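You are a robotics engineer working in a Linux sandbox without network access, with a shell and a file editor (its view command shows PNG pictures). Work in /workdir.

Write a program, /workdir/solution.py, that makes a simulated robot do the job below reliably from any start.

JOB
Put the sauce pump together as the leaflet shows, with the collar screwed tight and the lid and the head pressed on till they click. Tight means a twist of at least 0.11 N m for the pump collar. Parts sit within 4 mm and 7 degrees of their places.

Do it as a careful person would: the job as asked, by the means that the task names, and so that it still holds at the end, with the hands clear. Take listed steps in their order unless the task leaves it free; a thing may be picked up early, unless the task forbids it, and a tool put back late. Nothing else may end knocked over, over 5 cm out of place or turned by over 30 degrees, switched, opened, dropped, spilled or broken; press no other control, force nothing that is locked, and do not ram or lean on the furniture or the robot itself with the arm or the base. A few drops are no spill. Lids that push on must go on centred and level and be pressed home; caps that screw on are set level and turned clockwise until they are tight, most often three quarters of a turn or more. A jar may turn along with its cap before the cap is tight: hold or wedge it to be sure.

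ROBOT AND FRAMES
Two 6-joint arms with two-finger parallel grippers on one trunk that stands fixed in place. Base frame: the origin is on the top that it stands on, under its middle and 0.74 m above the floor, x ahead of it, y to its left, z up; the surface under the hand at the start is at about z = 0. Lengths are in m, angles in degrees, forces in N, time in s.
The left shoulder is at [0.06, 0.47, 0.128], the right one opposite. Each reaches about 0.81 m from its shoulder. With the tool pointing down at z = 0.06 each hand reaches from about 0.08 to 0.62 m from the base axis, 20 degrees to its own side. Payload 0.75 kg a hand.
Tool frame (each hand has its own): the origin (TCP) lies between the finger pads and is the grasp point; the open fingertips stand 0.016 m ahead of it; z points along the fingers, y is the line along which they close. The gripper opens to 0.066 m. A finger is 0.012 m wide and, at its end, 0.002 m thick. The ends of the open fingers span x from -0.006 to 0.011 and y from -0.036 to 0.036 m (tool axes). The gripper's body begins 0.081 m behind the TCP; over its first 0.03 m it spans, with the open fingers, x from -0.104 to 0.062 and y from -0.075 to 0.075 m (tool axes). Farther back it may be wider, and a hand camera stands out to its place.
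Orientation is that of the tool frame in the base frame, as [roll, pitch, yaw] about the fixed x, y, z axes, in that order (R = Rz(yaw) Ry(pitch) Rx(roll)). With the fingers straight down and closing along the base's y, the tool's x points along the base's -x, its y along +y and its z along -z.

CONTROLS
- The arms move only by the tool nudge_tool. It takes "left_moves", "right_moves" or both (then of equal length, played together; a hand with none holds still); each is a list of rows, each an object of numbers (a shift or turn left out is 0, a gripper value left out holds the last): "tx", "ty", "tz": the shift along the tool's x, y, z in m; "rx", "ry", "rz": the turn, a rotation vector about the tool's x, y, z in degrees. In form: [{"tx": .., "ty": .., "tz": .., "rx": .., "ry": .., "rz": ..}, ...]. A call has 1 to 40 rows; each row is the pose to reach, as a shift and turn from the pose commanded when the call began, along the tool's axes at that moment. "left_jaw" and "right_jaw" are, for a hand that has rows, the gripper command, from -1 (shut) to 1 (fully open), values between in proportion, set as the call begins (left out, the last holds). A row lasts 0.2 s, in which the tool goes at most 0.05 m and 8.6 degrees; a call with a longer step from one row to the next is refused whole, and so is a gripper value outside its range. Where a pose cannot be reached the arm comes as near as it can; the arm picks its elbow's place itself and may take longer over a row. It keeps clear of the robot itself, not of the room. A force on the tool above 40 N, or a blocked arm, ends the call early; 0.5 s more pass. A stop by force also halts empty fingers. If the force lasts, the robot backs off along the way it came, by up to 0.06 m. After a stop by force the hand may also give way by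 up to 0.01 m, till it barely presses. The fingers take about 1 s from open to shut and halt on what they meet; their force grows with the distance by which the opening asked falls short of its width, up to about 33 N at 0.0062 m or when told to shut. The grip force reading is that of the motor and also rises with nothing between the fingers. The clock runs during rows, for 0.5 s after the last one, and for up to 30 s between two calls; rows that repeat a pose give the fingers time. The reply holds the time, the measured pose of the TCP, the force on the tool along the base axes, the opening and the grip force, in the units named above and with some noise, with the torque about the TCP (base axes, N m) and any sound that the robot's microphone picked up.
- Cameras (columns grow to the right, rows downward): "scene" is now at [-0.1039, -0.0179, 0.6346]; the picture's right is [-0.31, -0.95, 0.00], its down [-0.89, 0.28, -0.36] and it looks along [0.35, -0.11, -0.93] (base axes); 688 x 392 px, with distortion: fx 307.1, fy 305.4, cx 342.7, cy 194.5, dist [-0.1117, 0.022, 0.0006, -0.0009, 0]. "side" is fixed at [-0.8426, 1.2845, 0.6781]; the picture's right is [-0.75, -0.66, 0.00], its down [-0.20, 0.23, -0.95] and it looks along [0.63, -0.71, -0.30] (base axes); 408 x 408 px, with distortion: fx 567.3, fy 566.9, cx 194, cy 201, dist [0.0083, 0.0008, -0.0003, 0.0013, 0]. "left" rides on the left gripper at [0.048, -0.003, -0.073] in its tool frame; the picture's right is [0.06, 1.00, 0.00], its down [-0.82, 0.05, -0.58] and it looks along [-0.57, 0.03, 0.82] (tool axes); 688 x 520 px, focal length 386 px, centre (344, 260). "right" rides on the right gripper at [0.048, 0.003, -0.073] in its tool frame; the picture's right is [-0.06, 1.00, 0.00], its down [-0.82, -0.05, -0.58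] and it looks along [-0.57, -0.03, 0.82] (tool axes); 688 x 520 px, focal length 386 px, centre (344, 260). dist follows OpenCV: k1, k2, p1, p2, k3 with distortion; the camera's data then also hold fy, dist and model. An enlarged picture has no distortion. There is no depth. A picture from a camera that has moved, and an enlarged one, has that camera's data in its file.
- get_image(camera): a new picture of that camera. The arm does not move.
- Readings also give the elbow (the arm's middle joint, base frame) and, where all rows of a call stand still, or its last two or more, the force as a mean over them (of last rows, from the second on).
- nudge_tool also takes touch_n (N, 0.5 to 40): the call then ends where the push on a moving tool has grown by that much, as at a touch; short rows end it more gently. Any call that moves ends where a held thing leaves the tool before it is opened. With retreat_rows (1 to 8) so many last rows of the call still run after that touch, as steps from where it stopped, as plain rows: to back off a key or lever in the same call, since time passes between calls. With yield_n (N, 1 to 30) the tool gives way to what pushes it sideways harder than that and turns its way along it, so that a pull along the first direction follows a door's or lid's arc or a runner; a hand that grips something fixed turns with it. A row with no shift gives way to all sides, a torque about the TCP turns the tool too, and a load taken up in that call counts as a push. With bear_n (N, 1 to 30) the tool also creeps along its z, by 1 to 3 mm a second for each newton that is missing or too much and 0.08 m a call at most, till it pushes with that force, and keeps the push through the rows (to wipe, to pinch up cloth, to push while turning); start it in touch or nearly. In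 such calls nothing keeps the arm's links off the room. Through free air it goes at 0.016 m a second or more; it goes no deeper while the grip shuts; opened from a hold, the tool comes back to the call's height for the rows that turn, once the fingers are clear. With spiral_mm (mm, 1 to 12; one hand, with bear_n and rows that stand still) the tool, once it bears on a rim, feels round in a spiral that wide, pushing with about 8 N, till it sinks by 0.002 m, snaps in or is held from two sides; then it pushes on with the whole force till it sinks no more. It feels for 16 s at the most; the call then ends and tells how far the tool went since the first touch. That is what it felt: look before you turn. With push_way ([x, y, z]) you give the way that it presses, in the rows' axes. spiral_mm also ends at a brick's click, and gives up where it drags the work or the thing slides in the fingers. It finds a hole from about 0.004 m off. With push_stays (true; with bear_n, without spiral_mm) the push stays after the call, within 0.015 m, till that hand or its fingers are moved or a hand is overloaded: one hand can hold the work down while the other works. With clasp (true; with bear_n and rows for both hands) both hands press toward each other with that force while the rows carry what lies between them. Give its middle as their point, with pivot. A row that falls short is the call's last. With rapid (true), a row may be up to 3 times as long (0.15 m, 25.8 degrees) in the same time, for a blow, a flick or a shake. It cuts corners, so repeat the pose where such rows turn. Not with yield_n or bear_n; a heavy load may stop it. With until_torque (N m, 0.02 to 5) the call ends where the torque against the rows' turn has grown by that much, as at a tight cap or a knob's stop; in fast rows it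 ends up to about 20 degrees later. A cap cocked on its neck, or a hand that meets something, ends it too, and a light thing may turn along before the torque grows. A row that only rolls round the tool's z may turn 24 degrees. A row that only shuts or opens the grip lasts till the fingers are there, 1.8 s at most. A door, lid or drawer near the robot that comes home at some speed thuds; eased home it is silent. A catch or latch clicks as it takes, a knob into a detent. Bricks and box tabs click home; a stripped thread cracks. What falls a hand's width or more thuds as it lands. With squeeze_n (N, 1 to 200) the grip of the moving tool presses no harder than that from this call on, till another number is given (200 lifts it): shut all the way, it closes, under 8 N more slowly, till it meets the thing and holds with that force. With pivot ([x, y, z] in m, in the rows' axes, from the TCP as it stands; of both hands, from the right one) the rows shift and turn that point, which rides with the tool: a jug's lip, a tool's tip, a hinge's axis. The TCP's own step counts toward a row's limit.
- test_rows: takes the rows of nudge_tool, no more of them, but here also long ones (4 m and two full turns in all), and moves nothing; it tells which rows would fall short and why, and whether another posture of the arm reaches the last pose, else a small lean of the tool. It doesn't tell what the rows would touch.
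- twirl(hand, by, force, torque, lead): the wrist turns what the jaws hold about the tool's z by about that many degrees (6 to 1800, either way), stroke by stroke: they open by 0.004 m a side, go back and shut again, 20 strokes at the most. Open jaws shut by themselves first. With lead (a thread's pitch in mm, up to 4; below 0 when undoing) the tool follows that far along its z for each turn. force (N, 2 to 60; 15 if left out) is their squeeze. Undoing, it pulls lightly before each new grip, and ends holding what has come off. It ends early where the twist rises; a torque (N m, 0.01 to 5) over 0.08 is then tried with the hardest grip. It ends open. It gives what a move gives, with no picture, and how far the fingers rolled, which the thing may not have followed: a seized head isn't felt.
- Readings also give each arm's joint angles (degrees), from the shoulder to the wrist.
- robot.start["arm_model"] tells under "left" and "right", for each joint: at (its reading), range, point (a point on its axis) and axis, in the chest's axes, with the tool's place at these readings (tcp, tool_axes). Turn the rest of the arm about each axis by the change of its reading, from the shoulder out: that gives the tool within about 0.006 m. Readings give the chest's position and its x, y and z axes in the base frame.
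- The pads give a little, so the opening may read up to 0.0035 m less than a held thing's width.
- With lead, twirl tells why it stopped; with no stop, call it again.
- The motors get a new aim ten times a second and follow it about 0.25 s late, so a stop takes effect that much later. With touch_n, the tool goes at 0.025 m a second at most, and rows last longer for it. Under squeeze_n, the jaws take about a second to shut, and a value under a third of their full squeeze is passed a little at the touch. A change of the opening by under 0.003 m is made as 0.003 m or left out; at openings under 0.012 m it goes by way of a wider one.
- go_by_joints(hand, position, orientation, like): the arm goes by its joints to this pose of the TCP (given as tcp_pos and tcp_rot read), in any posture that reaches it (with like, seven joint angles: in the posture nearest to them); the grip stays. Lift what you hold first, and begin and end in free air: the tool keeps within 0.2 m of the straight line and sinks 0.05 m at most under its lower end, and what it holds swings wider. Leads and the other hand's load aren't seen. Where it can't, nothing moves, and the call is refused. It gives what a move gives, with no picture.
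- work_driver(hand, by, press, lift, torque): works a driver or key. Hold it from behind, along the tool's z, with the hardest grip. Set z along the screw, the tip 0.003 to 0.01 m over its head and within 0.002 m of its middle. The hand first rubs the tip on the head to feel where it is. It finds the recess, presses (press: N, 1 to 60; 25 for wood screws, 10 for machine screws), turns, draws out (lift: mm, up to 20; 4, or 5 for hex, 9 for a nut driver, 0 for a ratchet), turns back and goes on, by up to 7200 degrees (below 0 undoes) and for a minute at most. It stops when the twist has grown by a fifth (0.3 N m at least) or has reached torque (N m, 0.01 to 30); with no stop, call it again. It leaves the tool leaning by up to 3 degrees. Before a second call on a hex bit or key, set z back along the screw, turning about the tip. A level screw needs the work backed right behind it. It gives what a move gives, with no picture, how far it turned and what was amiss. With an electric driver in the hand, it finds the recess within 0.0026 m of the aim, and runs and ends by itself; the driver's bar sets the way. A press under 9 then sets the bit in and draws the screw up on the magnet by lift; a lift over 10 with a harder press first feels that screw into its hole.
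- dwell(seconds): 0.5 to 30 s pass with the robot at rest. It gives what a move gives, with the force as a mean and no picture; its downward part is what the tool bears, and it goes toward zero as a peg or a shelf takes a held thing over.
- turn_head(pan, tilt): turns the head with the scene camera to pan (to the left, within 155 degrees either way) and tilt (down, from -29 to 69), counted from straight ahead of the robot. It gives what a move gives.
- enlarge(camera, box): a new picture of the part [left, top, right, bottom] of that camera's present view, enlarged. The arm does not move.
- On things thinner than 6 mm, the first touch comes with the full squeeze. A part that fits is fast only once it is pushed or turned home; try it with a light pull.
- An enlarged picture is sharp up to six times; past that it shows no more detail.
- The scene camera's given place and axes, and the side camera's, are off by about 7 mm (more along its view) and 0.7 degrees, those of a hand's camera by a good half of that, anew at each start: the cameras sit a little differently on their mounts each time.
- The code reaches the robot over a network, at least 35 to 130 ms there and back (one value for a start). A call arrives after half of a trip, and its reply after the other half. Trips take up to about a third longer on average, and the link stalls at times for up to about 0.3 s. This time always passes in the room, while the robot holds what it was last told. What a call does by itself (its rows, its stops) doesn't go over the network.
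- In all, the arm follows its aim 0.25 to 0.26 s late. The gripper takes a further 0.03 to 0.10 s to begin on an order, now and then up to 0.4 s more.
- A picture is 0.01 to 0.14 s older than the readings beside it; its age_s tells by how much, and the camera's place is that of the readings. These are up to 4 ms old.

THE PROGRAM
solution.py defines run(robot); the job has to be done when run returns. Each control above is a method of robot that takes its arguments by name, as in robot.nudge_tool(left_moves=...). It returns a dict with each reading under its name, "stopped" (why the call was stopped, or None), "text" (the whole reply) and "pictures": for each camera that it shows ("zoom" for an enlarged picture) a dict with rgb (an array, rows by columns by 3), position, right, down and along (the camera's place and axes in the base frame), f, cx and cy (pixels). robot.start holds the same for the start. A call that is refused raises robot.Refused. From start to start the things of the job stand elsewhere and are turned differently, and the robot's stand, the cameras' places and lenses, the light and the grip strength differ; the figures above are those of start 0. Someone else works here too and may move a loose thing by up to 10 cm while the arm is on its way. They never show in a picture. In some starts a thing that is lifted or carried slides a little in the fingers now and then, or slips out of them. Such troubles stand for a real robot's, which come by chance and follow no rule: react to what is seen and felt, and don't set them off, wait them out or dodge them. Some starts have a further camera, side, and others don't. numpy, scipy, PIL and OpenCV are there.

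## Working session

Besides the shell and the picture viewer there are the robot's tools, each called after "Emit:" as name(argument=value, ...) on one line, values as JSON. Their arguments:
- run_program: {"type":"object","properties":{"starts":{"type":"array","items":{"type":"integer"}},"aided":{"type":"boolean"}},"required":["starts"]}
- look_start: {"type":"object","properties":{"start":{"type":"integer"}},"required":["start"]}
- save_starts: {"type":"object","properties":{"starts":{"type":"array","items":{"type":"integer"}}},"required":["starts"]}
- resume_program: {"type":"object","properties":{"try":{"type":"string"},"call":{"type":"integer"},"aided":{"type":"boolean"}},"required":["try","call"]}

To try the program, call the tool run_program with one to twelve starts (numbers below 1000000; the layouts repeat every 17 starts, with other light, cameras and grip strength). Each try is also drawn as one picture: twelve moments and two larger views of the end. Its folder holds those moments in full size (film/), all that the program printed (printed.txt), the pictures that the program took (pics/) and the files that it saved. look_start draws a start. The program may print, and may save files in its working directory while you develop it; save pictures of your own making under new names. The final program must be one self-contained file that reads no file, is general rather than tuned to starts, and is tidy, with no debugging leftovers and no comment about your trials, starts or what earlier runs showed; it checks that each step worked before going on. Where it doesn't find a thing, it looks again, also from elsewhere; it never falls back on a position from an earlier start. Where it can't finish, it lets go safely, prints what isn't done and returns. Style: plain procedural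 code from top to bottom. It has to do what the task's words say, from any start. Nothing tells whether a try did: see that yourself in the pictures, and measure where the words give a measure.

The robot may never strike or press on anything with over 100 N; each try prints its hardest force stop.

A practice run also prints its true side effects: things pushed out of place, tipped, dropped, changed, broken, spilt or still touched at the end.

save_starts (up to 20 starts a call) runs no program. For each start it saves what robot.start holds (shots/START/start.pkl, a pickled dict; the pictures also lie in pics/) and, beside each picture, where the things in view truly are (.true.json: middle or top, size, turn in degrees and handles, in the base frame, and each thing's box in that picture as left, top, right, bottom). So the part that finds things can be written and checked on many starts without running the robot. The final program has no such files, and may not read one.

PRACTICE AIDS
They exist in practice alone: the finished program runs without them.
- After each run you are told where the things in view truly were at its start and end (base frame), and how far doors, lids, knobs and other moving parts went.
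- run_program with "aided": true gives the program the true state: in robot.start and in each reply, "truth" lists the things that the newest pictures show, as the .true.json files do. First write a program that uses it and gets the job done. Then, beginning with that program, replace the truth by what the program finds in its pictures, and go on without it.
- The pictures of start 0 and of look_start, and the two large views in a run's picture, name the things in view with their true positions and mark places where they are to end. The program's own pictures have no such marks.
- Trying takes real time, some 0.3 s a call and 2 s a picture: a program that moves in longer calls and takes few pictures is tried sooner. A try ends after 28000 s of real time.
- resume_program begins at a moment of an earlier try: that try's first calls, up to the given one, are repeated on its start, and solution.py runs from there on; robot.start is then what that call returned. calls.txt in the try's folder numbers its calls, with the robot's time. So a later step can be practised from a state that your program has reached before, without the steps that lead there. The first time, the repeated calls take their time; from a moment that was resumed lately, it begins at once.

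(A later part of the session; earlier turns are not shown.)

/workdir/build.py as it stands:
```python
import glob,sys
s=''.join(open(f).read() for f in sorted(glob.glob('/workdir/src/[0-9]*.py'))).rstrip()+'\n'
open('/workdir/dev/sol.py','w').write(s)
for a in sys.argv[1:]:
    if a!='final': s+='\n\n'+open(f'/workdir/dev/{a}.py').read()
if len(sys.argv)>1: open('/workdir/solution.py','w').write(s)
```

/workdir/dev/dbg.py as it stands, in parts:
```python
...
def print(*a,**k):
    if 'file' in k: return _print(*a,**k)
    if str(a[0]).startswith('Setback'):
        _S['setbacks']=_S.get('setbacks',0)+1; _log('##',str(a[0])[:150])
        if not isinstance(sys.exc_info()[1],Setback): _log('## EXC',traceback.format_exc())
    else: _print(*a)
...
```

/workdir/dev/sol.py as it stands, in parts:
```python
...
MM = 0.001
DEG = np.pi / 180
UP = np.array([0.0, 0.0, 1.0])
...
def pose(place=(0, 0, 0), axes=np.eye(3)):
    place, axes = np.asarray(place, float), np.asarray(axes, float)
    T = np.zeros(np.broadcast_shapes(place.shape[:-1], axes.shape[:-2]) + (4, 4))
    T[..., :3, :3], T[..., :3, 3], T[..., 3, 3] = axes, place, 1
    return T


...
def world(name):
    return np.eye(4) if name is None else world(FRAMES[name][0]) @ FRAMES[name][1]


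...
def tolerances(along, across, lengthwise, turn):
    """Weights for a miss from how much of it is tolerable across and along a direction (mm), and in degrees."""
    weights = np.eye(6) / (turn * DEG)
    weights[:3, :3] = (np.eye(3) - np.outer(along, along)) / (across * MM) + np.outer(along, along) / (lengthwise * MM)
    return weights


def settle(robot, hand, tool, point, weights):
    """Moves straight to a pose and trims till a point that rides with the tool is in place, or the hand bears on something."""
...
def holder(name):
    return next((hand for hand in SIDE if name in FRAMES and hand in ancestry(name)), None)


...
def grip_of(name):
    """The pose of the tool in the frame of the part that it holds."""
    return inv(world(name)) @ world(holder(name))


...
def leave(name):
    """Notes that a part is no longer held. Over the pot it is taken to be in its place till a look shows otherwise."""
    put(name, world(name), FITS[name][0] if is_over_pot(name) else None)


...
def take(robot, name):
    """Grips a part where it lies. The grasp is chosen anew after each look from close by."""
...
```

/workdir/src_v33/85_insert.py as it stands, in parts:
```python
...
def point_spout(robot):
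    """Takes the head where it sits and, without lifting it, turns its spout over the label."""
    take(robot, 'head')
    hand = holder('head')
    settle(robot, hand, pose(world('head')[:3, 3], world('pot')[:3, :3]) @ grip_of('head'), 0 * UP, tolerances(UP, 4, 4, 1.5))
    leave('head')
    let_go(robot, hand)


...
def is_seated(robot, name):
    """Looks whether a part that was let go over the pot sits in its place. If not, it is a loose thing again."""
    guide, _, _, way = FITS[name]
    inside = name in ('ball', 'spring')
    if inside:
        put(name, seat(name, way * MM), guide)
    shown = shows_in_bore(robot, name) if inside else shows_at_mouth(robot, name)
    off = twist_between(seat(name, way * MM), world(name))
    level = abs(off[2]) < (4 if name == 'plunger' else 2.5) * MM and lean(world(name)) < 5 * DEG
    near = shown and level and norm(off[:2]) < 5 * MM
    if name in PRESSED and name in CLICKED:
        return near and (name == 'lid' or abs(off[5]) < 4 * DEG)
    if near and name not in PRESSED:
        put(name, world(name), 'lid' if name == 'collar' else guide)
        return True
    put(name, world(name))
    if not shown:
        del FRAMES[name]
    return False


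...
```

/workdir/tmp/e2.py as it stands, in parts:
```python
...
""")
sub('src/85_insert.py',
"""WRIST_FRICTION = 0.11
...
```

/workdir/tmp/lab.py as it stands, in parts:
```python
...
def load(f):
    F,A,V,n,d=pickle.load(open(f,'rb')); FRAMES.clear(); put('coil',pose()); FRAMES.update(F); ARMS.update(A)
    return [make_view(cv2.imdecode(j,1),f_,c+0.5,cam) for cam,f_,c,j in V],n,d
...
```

Emit:
run_program(starts=[427,511,515,516,517,518,519,522,523,524,525,526], aided=true)

```text
start 427: the program ran to its end; ended at 939 s after 564 calls; force stops 0; side effects: none; picture: runs/034_start427/film.png
truly, at the start (base frame, m): sauce pot middle [0.183, -0.05, 0.059], turned -68.0 degrees; pump barrel middle [0.209, -0.176, 0.073], turned 159.0 degrees; valve ball middle [0.342, -0.293, 0.015], turned 113.0 degrees; pump spring middle [0.213, -0.348, 0.01], turned -178.0 degrees; pump plunger middle [0.19, -0.27, 0.058], turned -90.0 degrees; pot lid middle [0.298, 0.118, 0.028], turned 106.0 degrees; pump collar middle [0.163, 0.265, 0.023], turned 131.0 degrees; pump head middle [0.087, 0.176, 0.013], turned -131.0 degrees; sauce pump leaflet middle [0.502, -0.021, 0.133], turned -91.0 degrees; sauce pump cap board middle [0.255, 0.17, 0.009], turned -90.0 degrees; sauce pump works board middle [0.24, -0.23, 0.017], turned -90.0 degrees
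truly, at the end (base frame, m): sauce pot middle [0.183, -0.05, 0.059], turned -68.0 degrees; pump barrel middle [0.183, -0.049, 0.094], turned 177.0 degrees; valve ball middle [0.183, -0.049, 0.041], turned 140.0 degrees; pump spring middle [0.183, -0.049, 0.089], turned 19.0 degrees; pump plunger middle [0.183, -0.05, 0.176], turned 58.0 degrees; pot lid middle [0.183, -0.05, 0.124], turned -136.0 degrees; pump collar middle [0.183, -0.05, 0.148], turned -60.0 degrees; pump head middle [0.16, -0.058, 0.227], turned -70.0 degrees; sauce pump works board middle [0.24, -0.23, 0.017], turned -90.0 degrees; sauce pump cap board middle [0.255, 0.17, 0.009], turned -90.0 degrees; label feeder middle [0.226, 0.64, 0.038], turned -90.0 degrees
The sauce pump is put together.
real 2022 s, setbacks 0

start 511: the program ran to its end; ended at 930 s after 566 calls; force stops 0; side effects: none; picture: runs/034_start511/film.png
truly, at the start (base frame, m): sauce pot middle [0.205, -0.033, 0.059], turned 126.0 degrees; pump barrel middle [0.33, -0.182, 0.073], turned 55.0 degrees; valve ball middle [0.238, -0.274, 0.015], turned 43.0 degrees; pump spring middle [0.273, -0.284, 0.046], turned -174.0 degrees; pump plunger middle [0.196, -0.282, 0.058], turned -81.0 degrees; pot lid middle [0.316, 0.193, 0.028], turned 73.0 degrees; pump collar middle [0.133, 0.21, 0.026], turned 162.0 degrees; pump head middle [0.147, 0.126, 0.024], turned -111.0 degrees; label feeder middle [0.226, 0.64, 0.038], turned -90.0 degrees; sauce pump works board middle [0.239, -0.234, 0.017], turned -81.0 degrees; sauce pump cap board middle [0.255, 0.17, 0.009], turned -90.0 degrees
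truly, at the end (base frame, m): sauce pot middle [0.205, -0.034, 0.059], turned 126.0 degrees; pump barrel middle [0.205, -0.034, 0.094], turned 84.0 degrees; pump spring middle [0.205, -0.035, 0.089], turned -177.0 degrees; pump plunger middle [0.205, -0.035, 0.176], turned 72.0 degrees; pot lid middle [0.205, -0.034, 0.124], turned -3.0 degrees; pump collar middle [0.205, -0.034, 0.148], turned 1.0 degrees; pump head middle [0.224, -0.02, 0.228], turned 128.0 degrees; sauce pump works board middle [0.239, -0.235, 0.017], turned -81.0 degrees; sauce pump cap board middle [0.255, 0.17, 0.009], turned -90.0 degrees; label feeder middle [0.226, 0.64, 0.038], turned -90.0 degrees
The sauce pump is put together.
real 1916 s, setbacks 1

start 515: the program ran to its end; ended at 895 s after 543 calls; force stops 0; side effects: none; picture: runs/034_start515/film.png
truly, at the start (base frame, m): sauce pot middle [0.236, -0.03, 0.059], turned 33.0 degrees; pump barrel middle [0.374, -0.257, 0.073], turned -113.0 degrees; valve ball middle [0.23, -0.23, 0.015], turned -23.0 degrees; pump spring middle [0.2, -0.177, 0.046], turned 49.0 degrees; pump plunger middle [0.24, -0.27, 0.058], turned -90.0 degrees; pot lid middle [0.378, 0.196, 0.028], turned -175.0 degrees; pump collar middle [0.206, 0.21, 0.026], turned -117.0 degrees; pump head middle [0.236, 0.128, 0.024], turned -90.0 degrees; sauce pump leaflet middle [0.547, -0.164, 0.133], turned -83.0 degrees; sauce pump works board middle [0.29, -0.23, 0.017], turned -90.0 degrees; sauce pump cap board middle [0.305, 0.17, 0.009], turned -90.0 degrees
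truly, at the end (base frame, m): sauce pot middle [0.236, -0.03, 0.059], turned 33.0 degrees; pump barrel middle [0.236, -0.03, 0.094], turned -71.0 degrees; pump spring middle [0.236, -0.03, 0.089], turned 65.0 degrees; pump plunger middle [0.236, -0.03, 0.176], turned 76.0 degrees; pot lid middle [0.236, -0.03, 0.124], turned 17.0 degrees; pump collar middle [0.236, -0.03, 0.148], turned -110.0 degrees; pump head middle [0.25, -0.051, 0.227], turned 33.0 degrees; sauce pump works board middle [0.29, -0.23, 0.017], turned -90.0 degrees; sauce pump cap board middle [0.304, 0.17, 0.009], turned -90.0 degrees; label feeder middle [0.276, 0.64, 0.038], turned -90.0 degrees; sauce pump leaflet middle [0.547, -0.164, 0.133], turned -83.0 degrees
The sauce pump is put together.
real 1824 s, setbacks 0

start 516: the program ran to its end; ended at 865 s after 524 calls; force stops 0; side effects: none; picture: runs/034_start516/film.png
truly, at the start (base frame, m): sauce pot middle [0.219, -0.021, 0.059], turned -135.0 degrees; pump barrel middle [0.352, -0.196, 0.073], turned -164.0 degrees; valve ball middle [0.157, -0.317, 0.015], turned -111.0 degrees; pump spring middle [0.24, -0.316, 0.046], turned -35.0 degrees; pump plunger middle [0.204, -0.297, 0.058], turned -97.0 degrees; pot lid middle [0.293, 0.164, 0.028], turned -34.0 degrees; pump collar middle [0.161, 0.258, 0.024], turned 22.0 degrees; pump head middle [0.125, 0.143, 0.024], turned -108.0 degrees; sauce pump leaflet middle [0.502, -0.03, 0.133], turned -90.0 degrees; sauce pump cap board middle [0.255, 0.17, 0.009], turned -90.0 degrees; sauce pump works board middle [0.259, -0.263, 0.017], turned -97.0 degrees
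truly, at the end (base frame, m): sauce pot middle [0.219, -0.021, 0.059], turned -135.0 degrees; pump barrel middle [0.218, -0.021, 0.094], turned -137.0 degrees; valve ball middle [0.219, -0.02, 0.041], turned 160.0 degrees; pump spring middle [0.218, -0.02, 0.089], turned -150.0 degrees; pump plunger middle [0.218, -0.021, 0.176], turned 71.0 degrees; pot lid middle [0.219, -0.021, 0.124], turned -61.0 degrees; pump collar middle [0.219, -0.021, 0.148], turned -159.0 degrees; pump head middle [0.201, -0.004, 0.228], turned -135.0 degrees; sauce pump works board middle [0.26, -0.263, 0.017], turned -97.0 degrees; sauce pump cap board middle [0.255, 0.17, 0.009], turned -90.0 degrees; label feeder middle [0.226, 0.64, 0.038], turned -90.0 degrees
The sauce pump is put together.
real 1890 s, setbacks 0

start 517: the program ran to its end; ended at 892 s after 527 calls; force stops 0; side effects: none; picture: runs/034_start517/film.png
truly, at the start (base frame, m): sauce pot middle [0.157, -0.035, 0.059], turned -39.0 degrees; pump barrel middle [0.246, -0.385, 0.016], turned 2.0 degrees; valve ball middle [0.157, -0.22, 0.015], turned -104.0 degrees; pump spring middle [-0.014, -0.137, 0.01], turned -107.0 degrees; pump plunger middle [0.09, -0.27, 0.058], turned -90.0 degrees; pot lid middle [0.197, 0.249, 0.028], turned 92.0 degrees; pump collar middle [0.037, 0.249, 0.023], turned -170.0 degrees; pump head middle [0.083, 0.12, 0.024], turned -164.0 degrees; label feeder middle [0.126, 0.64, 0.038], turned -90.0 degrees; sauce pump works board middle [0.14, -0.23, 0.017], turned -90.0 degrees
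truly, at the end (base frame, m): sauce pot middle [0.157, -0.036, 0.059], turned -39.0 degrees; pump barrel middle [0.158, -0.036, 0.094], turned 169.0 degrees; pump spring middle [0.158, -0.037, 0.089], turned 22.0 degrees; pump plunger middle [0.158, -0.036, 0.176], turned 131.0 degrees; pot lid middle [0.157, -0.036, 0.124], turned 76.0 degrees; pump collar middle [0.157, -0.036, 0.148], turned -105.0 degrees; pump head middle [0.142, -0.055, 0.228], turned -39.0 degrees; sauce pump works board middle [0.14, -0.23, 0.017], turned -90.0 degrees; sauce pump cap board middle [0.155, 0.17, 0.009], turned -90.0 degrees; label feeder middle [0.126, 0.64, 0.038], turned -90.0 degrees; sauce pump leaflet middle [0.401, -0.036, 0.133], turned -90.0 degrees
The sauce pump is put together.
real 1840 s, setbacks 0

start 518: the program ran to its end; ended at 839 s after 520 calls; force stops 0; side effects: none; picture: runs/034_start518/film.png
truly, at the start (base frame, m): sauce pot middle [0.166, -0.043, 0.059], turned -171.0 degrees; pump barrel middle [0.318, -0.283, 0.073], turned -44.0 degrees; valve ball middle [0.233, -0.163, 0.015], turned 172.0 degrees; pump spring middle [0.295, -0.104, 0.01], turned -174.0 degrees; pump plunger middle [0.173, -0.26, 0.058], turned -94.0 degrees; pot lid middle [0.285, 0.228, 0.028], turned 10.0 degrees; pump collar middle [0.153, 0.258, 0.023], turned -44.0 degrees; pump head middle [0.128, 0.162, 0.024], turned -69.0 degrees; sauce pump leaflet middle [0.503, -0.015, 0.133], turned -89.0 degrees; sauce pump cap board middle [0.251, 0.156, 0.009], turned -95.0 degrees; sauce pump works board middle [0.226, -0.223, 0.017], turned -94.0 degrees
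truly, at the end (base frame, m): sauce pot middle [0.166, -0.043, 0.059], turned -172.0 degrees; pump barrel middle [0.167, -0.043, 0.094], turned -3.0 degrees; valve ball middle [0.167, -0.043, 0.041], turned -85.0 degrees; pump spring middle [0.167, -0.044, 0.089], turned 54.0 degrees; pump plunger middle [0.167, -0.043, 0.176], turned 141.0 degrees; pot lid middle [0.166, -0.043, 0.124], turned -116.0 degrees; pump collar middle [0.166, -0.043, 0.148], turned 180.0 degrees; pump head middle [0.164, -0.02, 0.229], turned -172.0 degrees; sauce pump works board middle [0.226, -0.223, 0.017], turned -94.0 degrees; sauce pump cap board middle [0.251, 0.156, 0.009], turned -95.0 degrees; label feeder middle [0.226, 0.64, 0.038], turned -90.0 degrees
The sauce pump is put together.
real 1735 s, setbacks 0

start 519: the program ran to its end; ended at 850 s after 504 calls; force stops 0; side effects: none; picture: runs/034_start519/film.png
truly, at the start (base frame, m): sauce pot middle [0.184, -0.05, 0.059], turned 75.0 degrees; pump barrel middle [0.371, -0.384, 0.016], turned 20.0 degrees; valve ball middle [0.09, -0.221, 0.007], turned 25.0 degrees; pump spring middle [0.152, -0.174, 0.046], turned -57.0 degrees; pump plunger middle [0.19, -0.27, 0.058], turned -90.0 degrees; pot lid middle [0.315, 0.17, 0.028], turned -90.0 degrees; pump collar middle [0.137, 0.207, 0.026], turned -62.0 degrees; pump head middle [0.126, 0.116, 0.024], turned -79.0 degrees; sauce pump works board middle [0.24, -0.23, 0.017], turned -90.0 degrees; label feeder middle [0.226, 0.64, 0.038], turned -90.0 degrees; sauce pump leaflet middle [0.497, -0.049, 0.133], turned -90.0 degrees; sauce pump cap board middle [0.255, 0.17, 0.009], turned -90.0 degrees
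truly, at the end (base frame, m): sauce pot middle [0.184, -0.05, 0.059], turned 75.0 degrees; pump barrel middle [0.183, -0.051, 0.094], turned 139.0 degrees; pump plunger middle [0.184, -0.051, 0.176], turned 57.0 degrees; pot lid middle [0.184, -0.05, 0.124], turned 104.0 degrees; pump collar middle [0.184, -0.05, 0.148], turned -41.0 degrees; pump head middle [0.208, -0.057, 0.227], turned 77.0 degrees; sauce pump works board middle [0.24, -0.23, 0.017], turned -90.0 degrees; sauce pump cap board middle [0.255, 0.17, 0.009], turned -90.0 degrees; label feeder middle [0.226, 0.64, 0.038], turned -90.0 degrees; sauce pump leaflet middle [0.497, -0.049, 0.133], turned -90.0 degrees
The sauce pump is put together.
real 1892 s, setbacks 0

start 522: the program ran to its end; ended at 891 s after 550 calls; force stops 0; side effects: none; picture: runs/034_start522/film.png
truly, at the start (base frame, m): sauce pot middle [0.181, -0.034, 0.059], turned -16.0 degrees; pump barrel middle [0.329, -0.16, 0.073], turned -22.0 degrees; valve ball middle [0.168, -0.207, 0.015], turned -169.0 degrees; pump spring middle [0.276, -0.175, 0.046], turned 58.0 degrees; pump plunger middle [0.185, -0.271, 0.058], turned -93.0 degrees; pot lid middle [0.323, 0.141, 0.028], turned 8.0 degrees; pump collar middle [0.27, 0.264, 0.023], turned -128.0 degrees; pump head middle [0.186, 0.128, 0.024], turned -90.0 degrees; sauce pump leaflet middle [0.495, -0.03, 0.133], turned -90.0 degrees; sauce pump cap board middle [0.255, 0.17, 0.009], turned -90.0 degrees; sauce pump works board middle [0.237, -0.233, 0.017], turned -93.0 degrees
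truly, at the end (base frame, m): sauce pot middle [0.181, -0.034, 0.059], turned -16.0 degrees; pump barrel middle [0.182, -0.033, 0.094], turned 4.0 degrees; valve ball middle [0.181, -0.032, 0.041], turned -161.0 degrees; pump spring middle [0.182, -0.033, 0.089], turned -70.0 degrees; pump plunger middle [0.182, -0.034, 0.176], turned 54.0 degrees; pot lid middle [0.181, -0.034, 0.124], turned -27.0 degrees; pump collar middle [0.181, -0.034, 0.148], turned 27.0 degrees; pump head middle [0.175, -0.058, 0.227], turned -17.0 degrees; sauce pump works board middle [0.237, -0.233, 0.017], turned -93.0 degrees; sauce pump cap board middle [0.255, 0.171, 0.009], turned -90.0 degrees; label feeder middle [0.226, 0.64, 0.038], turned -90.0 degrees; sauce pump leaflet middle [0.495, -0.03, 0.133], turned -90.0 degrees
The sauce pump is put together.
real 1831 s, setbacks 0

start 523: the program ran to its end; ended at 887 s after 535 calls; force stops 0; side effects: none; picture: runs/034_start523/film.png
truly, at the start (base frame, m): sauce pot middle [0.145, -0.013, 0.059], turned -94.0 degrees; pump barrel middle [0.219, -0.164, 0.073], turned 90.0 degrees; valve ball middle [0.267, -0.311, 0.015], turned -23.0 degrees; pump spring middle [0.143, -0.141, 0.038], turned 170.0 degrees; pump plunger middle [0.138, -0.284, 0.058], turned -88.0 degrees; pot lid middle [0.272, 0.213, 0.028], turned 84.0 degrees; pump collar middle [0.096, 0.228, 0.026], turned 115.0 degrees; pump head middle [0.133, 0.115, 0.024], turned -18.0 degrees; sauce pump leaflet middle [0.453, -0.007, 0.133], turned -90.0 degrees; sauce pump cap board middle [0.205, 0.17, 0.009], turned -90.0 degrees; sauce pump works board middle [0.187, -0.242, 0.017], turned -88.0 degrees
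truly, at the end (base frame, m): sauce pot middle [0.145, -0.013, 0.059], turned -94.0 degrees; pump barrel middle [0.146, -0.013, 0.094], turned 99.0 degrees; pump spring middle [0.145, -0.013, 0.089], turned -3.0 degrees; pump plunger middle [0.146, -0.013, 0.176], turned 151.0 degrees; pot lid middle [0.145, -0.013, 0.124], turned 53.0 degrees; pump collar middle [0.145, -0.013, 0.148], turned -45.0 degrees; pump head middle [0.122, -0.01, 0.228], turned -96.0 degrees; sauce pump works board middle [0.187, -0.243, 0.017], turned -88.0 degrees; sauce pump cap board middle [0.205, 0.17, 0.009], turned -90.0 degrees; label feeder middle [0.176, 0.64, 0.038], turned -90.0 degrees
The sauce pump is put together.
real 1842 s, setbacks 1

start 524: the program ran to its end; ended at 863 s after 519 calls; force stops 0; side effects: none; picture: runs/034_start524/film.png
truly, at the start (base frame, m): sauce pot middle [0.181, -0.052, 0.059], turned -4.0 degrees; pump barrel middle [0.137, -0.206, 0.073], turned 117.0 degrees; valve ball middle [0.005, -0.272, 0.007], turned -119.0 degrees; pump spring middle [0.373, -0.353, 0.01], turned -175.0 degrees; pump plunger middle [0.19, -0.27, 0.058], turned -90.0 degrees; pot lid middle [0.305, 0.195, 0.028], turned 16.0 degrees; pump collar middle [0.189, 0.211, 0.026], turned -87.0 degrees; pump head middle [0.098, 0.221, 0.018], turned -98.0 degrees; label feeder middle [0.226, 0.64, 0.038], turned -90.0 degrees; sauce pump works board middle [0.24, -0.23, 0.017], turned -90.0 degrees; sauce pump cap board middle [0.251, 0.172, 0.009], turned -87.0 degrees
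truly, at the end (base frame, m): sauce pot middle [0.181, -0.052, 0.059], turned -4.0 degrees; pump barrel middle [0.181, -0.052, 0.094], turned 59.0 degrees; pump spring middle [0.181, -0.052, 0.089], turned 126.0 degrees; pump plunger middle [0.181, -0.052, 0.176], turned 60.0 degrees; pot lid middle [0.181, -0.052, 0.124], turned 119.0 degrees; pump collar middle [0.181, -0.052, 0.148], turned -83.0 degrees; pump head middle [0.18, -0.076, 0.228], turned -2.0 degrees; sauce pump works board middle [0.24, -0.231, 0.017], turned -90.0 degrees; sauce pump cap board middle [0.251, 0.172, 0.009], turned -87.0 degrees; label feeder middle [0.226, 0.64, 0.038], turned -90.0 degrees; sauce pump leaflet middle [0.495, -0.03, 0.133], turned -90.0 degrees
The sauce pump is put together.
real 1689 s, setbacks 0

start 525: the program ran to its end; ended at 899 s after 529 calls; force stops 0; side effects: none; picture: runs/034_start525/film.png
truly, at the start (base frame, m): sauce pot middle [0.196, -0.034, 0.059], turned 153.0 degrees; pump barrel middle [0.292, -0.168, 0.073], turned -86.0 degrees; valve ball middle [0.205, -0.198, 0.015], turned -95.0 degrees; pump spring middle [0.231, -0.259, 0.046], turned -149.0 degrees; pump plunger middle [0.177, -0.273, 0.058], turned -95.0 degrees; pot lid middle [0.315, 0.17, 0.028], turned -90.0 degrees; pump collar middle [0.121, 0.248, 0.022], turned 133.0 degrees; pump head middle [0.069, 0.135, 0.016], turned -146.0 degrees; sauce pump cap board middle [0.255, 0.17, 0.009], turned -90.0 degrees; sauce pump leaflet middle [0.5, -0.081, 0.133], turned -92.0 degrees; sauce pump works board middle [0.231, -0.237, 0.017], turned -95.0 degrees
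truly, at the end (base frame, m): sauce pot middle [0.196, -0.034, 0.059], turned 153.0 degrees; pump barrel middle [0.197, -0.034, 0.094], turned -75.0 degrees; valve ball middle [0.197, -0.035, 0.041], turned -41.0 degrees; pump spring middle [0.197, -0.035, 0.089], turned -148.0 degrees; pump plunger middle [0.197, -0.034, 0.176], turned 52.0 degrees; pot lid middle [0.196, -0.034, 0.124], turned 119.0 degrees; pump collar middle [0.196, -0.034, 0.148], turned -158.0 degrees; pump head middle [0.208, -0.012, 0.227], turned 152.0 degrees; sauce pump works board middle [0.23, -0.239, 0.017], turned -95.0 degrees; sauce pump cap board middle [0.255, 0.17, 0.009], turned -90.0 degrees; label feeder middle [0.226, 0.64, 0.038], turned -90.0 degrees; sauce pump leaflet middle [0.5, -0.081, 0.133], turned -92.0 degrees
The sauce pump is put together.
real 1798 s, setbacks 0

start 526: the program ran to its end; ended at 810 s after 512 calls; force stops 0; side effects: none; picture: runs/034_start526/film.png
truly, at the start (base frame, m): sauce pot middle [0.274, -0.058, 0.059], turned -88.0 degrees; pump barrel middle [0.361, -0.169, 0.073], turned -59.0 degrees; valve ball middle [0.337, -0.223, 0.015], turned -73.0 degrees; pump spring middle [0.417, -0.349, 0.01], turned 1.0 degrees; pump plunger middle [0.29, -0.27, 0.058], turned -90.0 degrees; pot lid middle [0.357, 0.223, 0.028], turned 89.0 degrees; pump collar middle [0.217, 0.248, 0.023], turned 151.0 degrees; pump head middle [0.332, 0.105, 0.017], turned -162.0 degrees; sauce pump works board middle [0.34, -0.23, 0.017], turned -90.0 degrees; sauce pump cap board middle [0.351, 0.176, 0.009], turned -93.0 degrees; sauce pump leaflet middle [0.597, 0.075, 0.133], turned -92.0 degrees
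truly, at the end (base frame, m): sauce pot middle [0.274, -0.058, 0.059], turned -88.0 degrees; pump barrel middle [0.275, -0.059, 0.094], turned -46.0 degrees; pump spring middle [0.274, -0.06, 0.089], turned 81.0 degrees; pump plunger middle [0.273, -0.059, 0.176], turned 150.0 degrees; pot lid middle [0.274, -0.058, 0.124], turned 74.0 degrees; pump collar middle [0.274, -0.058, 0.148], turned 174.0 degrees; pump head middle [0.246, -0.059, 0.226], turned -90.0 degrees; sauce pump works board middle [0.34, -0.231, 0.017], turned -90.0 degrees; sauce pump cap board middle [0.351, 0.176, 0.009], turned -93.0 degrees; label feeder middle [0.326, 0.64, 0.038], turned -90.0 degrees
The sauce pump is put together.
real 1705 s, setbacks 0
```

```bash
cd /workdir && python3 build.py final; grep -n "##" runs/034_*/log.txt | cut -c1-170; tail -24 runs/034_start526/log.txt | cut -c1-200; grep -h "SEAT head" runs/03[0134]_*/log.txt | cut -c16-90 | awk '{print}' | tr '\n' ';' | cut -c1-2600
```

```text
runs/034_start511/log.txt:35:  52/  99 c41  ## Setback: the left arm was stopped: stopped in row 7 (left hand): the held thing left the tool; the commanded pose is now th
runs/034_start523/log.txt:346: 779/1632 c478  ## Setback: the head is not where it was
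 772/1628 c489     settle left [  1.2  -2.2 -16.9] 1.6 -> [ 0.4 -0.   0.1] 0.4 in 2
 772/1635 c492     obs 75 head [68 84 76] pot [54 75 75] | head [0.1 0.1 0.2] 0.2 | left [0.  0.1 0.3] 0.2 | right [ 0.5 -0.2  0. ] 0.1 | pot [ 0.4 -0.1  0. ] 0.0 
 777/1642 c493     settle left [ 0.6 -0.2 -7.2] 0.3 -> [-0.4  0.3  2.1] 0.7 in 1
 777/1650 c496     obs 76 head [67 87 73] pot [68 78 78] | head [ 0.3  0.2 -0.1] 0.2 | left [ 0.2  0.2 -0. ] 0.1 | right [ 0.1 -0.3 -0.2] 0.1 | pot [ 0.3 -0.1  0. ] 0.0 
 777/1650 c496    sink head 0.007
 783/1661 c498    press head
 784/1665 c499        truth plunger [0.273, -0.058, 0.177] yaw 149.0 tilt 3
 784/1665 c499     drive left n1 push 6 want [ 0. -0. -0.] short [ 2.1 -0.5  2. ] F [1.8, -5.6, 7.8] w 36.2 z [0.237]
 786/1668 c500     drive left n1 push 8 want [ 2.1 -0.5  0. ] short [ 4.2 -1.   2.1] F [3.9, -12.4, 11.8] w 36.2 z [0.235]
 787/1671 c501     drive left n1 push 11 want [ 4.2 -1.   0. ] short [ 2.6 -1.2  0.9] F [2.3, -6.8, 16.4] w 36.2 z [0.234]
 789/1674 c502        TEXT nudge_tool ['heard: snap'] None
 789/1674 c502     drive left n1 push 14 want [ 2.6 -1.2  0. ] short [ 5.5 -0.7  7.4] F [3.8, -7.5, 18.2] w 35.6 z [0.225]
 791/1679 c504       truth head [0.246, -0.059, 0.226] yaw -90.0 tilt 3
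 791/1679 c504    jaws {'left_jaw': 0.34} 0.044 0.0659
 793/1682 c505   is_seated head
 795/1684 c506    drive right n1 push 0 want [  6.   40.9 -25.6] short [-0.8 -1.1 -2.2] F [-0.2, -1.3, 2.1] w 65.9 q [ 41.  -7.  92.  34.  73. -20.]
 798/1686 c507    drive left n2 push 0 want [35.7 64.4 39.3] short [-0.1 -1.7 -3.1] F [9.6, -11.6, 5.5] w 44.0 q [-48.  17.  60. -35.  82.  21.]
 798/1696 c510    obs 77 head [82 81 73] pot [74 69 59] | head [-3.6 -1.1 -0.7] 3.4 | left [-0.5 -0.3  1.3] 0.4 | right [-0.  -0.2  0.3] 0.2 | pot [ 0.2 -0.1  0. ] 0.0 
 798/1697 c510   SEAT head True [-2.9 -0.9  0.5] [-1.3 -3.   1. ]
 798/1697 c510  clear_away
 807/1702 c511   drive left n1 push 0 want [-29.5 346.1 -20.5] short [ 0.9  1.2 -1.2] F [5.3, -2.5, 3.7] w 44.0 q [-25. -22. 100.   0. 100.   0.]
 810/1705 c512   drive right n1 push 0 want [  -2.3 -238.2  -19.8] short [-0.1 -2.6 -1.5] F [4.9, 3.0, 4.5] w 65.9 q [ 25. -22. 100.   0. 100.   0.]
 810/1705 c512  FINAL pot [0.274, -0.058, 0.059] y-88.0 t0; barrel [0.275, -0.059, 0.094] y-46.0 t0; ball [0.275, -0.06, 0.041] y-15.0 t11; spring [0.274, -0.06, 0.089] y81.0 t0; plunger [0.273, -0.05
 810/1705 c512  END
  SEAT head True [-2.   1.2  0.3] [-1.2 -1.5 -0.1];  SEAT head True [-0.6  0.5  0.3] [-2.1 -1.1  0.2];  SEAT head True [-0.5 -0.9  0.3] [-1.7 -0.2  0.4];  SEAT head True [-0.1 -0.6  0.2] [-0.3  0.2  0.2];  SEAT head True [ 0.1 -0.9  0.1] [ 1.6 -0.   0.3];  SEAT head True [-1.5  2.   0.5] [ 0.9 -0.4 -0.2];  SEAT head True [-0.6  0.3  0.4] [ 1.2  0.2 -1.2];  SEAT head True [1.  0.3 0.4] [-2.3 -0.2 -1. ];  SEAT head True [-1.1  0.4  0.5] [-1.9 -2.   0.9];  SEAT head True [-0.2 -0.8  0.1] [-0.2 -0.2 -0.3];  SEAT head True [-1.   1.1  0.1] [-0.9 -0.2  0. ];  SEAT head True [-0.3 -1.2  0.4] [-0.3 -1.3  0.5];  SEAT head True [0.4 0.4 0.4] [1.3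 1.2 0.6];  SEAT head True [-0.1 -0.8  0. ] [ 0.1  0.3 -0.7];  SEAT head True [ 0.1 -0.3  0.5] [ 2.1 -0.8 -0.8];  SEAT head True [-0.7 -0.4  0.3] [-1.2  0.   0.3];  SEAT head True [0.6 0.3 0.5] [-2.5 -1.3  0.5];  SEAT head True [-0.2 -0.3  0.3] [-1.4 -0.5 -0.1];  SEAT head False [1.9 2.4 0.8] [-6.2 -1.   1.2];  SEAT head False [2.  2.3 0.9] [-6.2 -1.   1.2];  SEAT head True [1.8 0.2 0.7] [-0.1 -0.4  0.3];  SEAT head True [0.  0.1 0.5] [-1.2  0.2  0. ];  SEAT head True [-0.1 -0.1 -0.1] [-1.4  0.2  0.8];  SEAT head True [1.1 0.2 0.3] [-2.8  0.   0.6];  SEAT head True [ 0.7 -0.7  0.6] [-1.6  1.8 -1.2];  SEAT head True [-0.1 -0.8  0.2] [-1.1  0.5 -0.1];  SEAT head True [0.5 0.8 0.5] [ 0.1 -0.5 -1.4];  SEAT head True [-0.6  0.5  0.1] [-0.3 -0.2  1.7];  SEAT head True [ 0.  -0.6  0.3] [1.2 0.5 0.1];  SEAT head True [ 0.5 -1.   0.6] [1.8 2.4 1.2];  SEAT head True [-0.5  0.1  0.4] [ 0.8 -0.1 -0.2];  SEAT head True [ 0.4 -0.6  0.3] [-0.6 -0.2  0.1];  SEAT head True [ 1.  -0.7  0.4] [2.  1.3 0.4];  SEAT head True [-0.1 -0.4  0.7] [2.3 2.4 1.1];  SEAT head True [0.3 0.4 0.3] [ 2.4  1.7 -1.1];  SEAT head True [1.7 0.7 0.1] [0.5 1.5 0.2];  SEAT head True [-0.3  0.  -0.1] [-0.5 -0.3 -0. ];  SEAT head True [ 0.3 -0.4  0.5] [-3.1 -0.3  0.6];  SEAT head True [-2.9 -0.9  0.5] [-1.3 -3.   1. ];
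```

```bash
cd /workdir && sed -n 340,347p runs/034_start523/log.txt | cut -c1-170; python3 - <<'E'
s=open('src/85_insert.py').read()
old='''    """Takes the head where it sits and, without lifting it, turns its spout over the label."""
    take(robot, 'head')
    hand = holder('head')
    settle(robot, hand, pose(world('head')[:3, 3], world('pot')[:3, :3]) @ grip_of('head'), 0 * UP, tolerances(UP, 4, 4, 1.5))
    leave('head')
'''
new='''    """Takes the head where it sits and, without lifting it, centres it and turns its spout over the label."""
    take(robot, 'head')
    hand, upright = holder('head'), pose(world('head')[2, 3] * UP) @ world('pot')
    settle(robot, hand, upright @ grip_of('head'), 0 * UP, tolerances(UP, 1.5, 4, 1.5))
    leave('head')
'''
assert old in s; s=s.replace(old,new)
old="""        return near and (name == 'lid' or abs(off[5]) < 4 * DEG)
"""
new="""        return near and (name == 'lid' or norm(off[:2]) < 2.5 * MM and abs(off[5]) < 4 * DEG)
"""
assert old in s; s=s.replace(old,new)
open('src/85_insert.py','w').write(s)
E
python3 - <<'E'
import pickle,glob,numpy as np
Z=[]
for f in sorted(glob.glob('/workdir/runs/03[34]_*/')):
    o=sorted(glob.glob(f+'o*.pkl'))[-1]; T=pickle.load(open(o,'rb'))[0]['pot'][1]; Z.append((T[2,3]*1000,np.degrees(np.arccos(min(1,T[2,2])))))
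print(np.abs(Z).max(0))
E
grep -n "c5[0-9][0-9]" runs/034_start526/log.txt | head -3 | cut -c1-100; sed -n 500,507p runs/034_start526/calls.txt
```

```text
 774/1625 c476    drive right n1 push 0 want [  73.7 -285.3   99.9] short [ 0.6 -1.  -0.2] F [3.7, 1.6, 2.4] w 66.0 q [ 25. -22. 100.   0. 100.   0.]
 774/1625 c476    LABEL 71 177 true -184.0
 774/1625 c476   fetch head
 779/1630 c477       truth head [0.107, 0.189, 0.024] yaw -42.0 tilt 0
 779/1630 c477    drive left n2 push 0 want [-132.6 -229.5 -221.1] short [-0.1  1.9  2.7] F [0.8, -0.3, 2.6] w 56.2 q [ -83.    8.  113.   15.   65. -118.]
 779/1632 c478    obs 72 head [4] pot [67] | left [ 1.8  2.7 -1.1] 0.5 | pot [0.6 0.  0. ] 0.0 
 779/1632 c478  ## Setback: the head is not where it was
 779/1632 c478  recover
[0.03797246 0.        ]
365: 786/1668 c500     drive left n1 push 8 want [ 2.1 -0.5  0. ] short [ 4.2 -1.   2.1] F [3.9, -12
366: 787/1671 c501     drive left n1 push 11 want [ 4.2 -1.   0. ] short [ 2.6 -1.2  0.9] F [2.3, -6
367: 789/1674 c502        TEXT nudge_tool ['heard: snap'] None
500 785.8 s nudge_tool
501 787.2 s nudge_tool
502 788.6 s nudge_tool
503 790.0 s nudge_tool
504 791.2 s nudge_tool
505 793.2 s nudge_tool
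506 794.8 s nudge_tool
507 797.9 s nudge_tool
```

```bash
cd /workdir && ls && ls src keep && wc -l src/* solution.py && diff -r src src_v33
```

```text
build.py
dev
keep
pics
runs
shots
solution.py
src
src_v20
src_v21
src_v24
src_v27
src_v29
src_v31
src_v32
src_v33
start0
tmp
keep:
014_start34
014_start36
014_start37
014_start38
014_start40
014_start41
014_start42
014_start43
014_start48
final_029.py
final_032.py

src:
00_head.py
10_geometry.py
20_arm.py
30_vision.py
40_find.py
50_motion.py
55_paths.py
60_look.py
70_grasp.py
80_take.py
85_insert.py
90_run.py
    23 src/00_head.py
   222 src/10_geometry.py
    85 src/20_arm.py
   267 src/30_vision.py
   199 src/40_find.py
   176 src/50_motion.py
    93 src/55_paths.py
   271 src/60_look.py
   167 src/70_grasp.py
   158 src/80_take.py
   224 src/85_insert.py
    97 src/90_run.py
  1982 solution.py
  3964 total
diff -r src/85_insert.py src_v33/85_insert.py
121c121
<     """Takes the head where it sits and, without lifting it, centres it and turns its spout over the label."""
---
>     """Takes the head where it sits and, without lifting it, turns its spout over the label."""
123,124c123,124
<     hand, upright = holder('head'), pose(world('head')[2, 3] * UP) @ world('pot')
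<     settle(robot, hand, upright @ grip_of('head'), 0 * UP, tolerances(UP, 1.5, 4, 1.5))
---
>     hand = holder('head')
>     settle(robot, hand, pose(world('head')[:3, 3], world('pot')[:3, :3]) @ grip_of('head'), 0 * UP, tolerances(UP, 4, 4, 1.5))
175c175
<         return near and (name == 'lid' or norm(off[:2]) < 2.5 * MM and abs(off[5]) < 4 * DEG)
---
>         return near and (name == 'lid' or abs(off[5]) < 4 * DEG)
```

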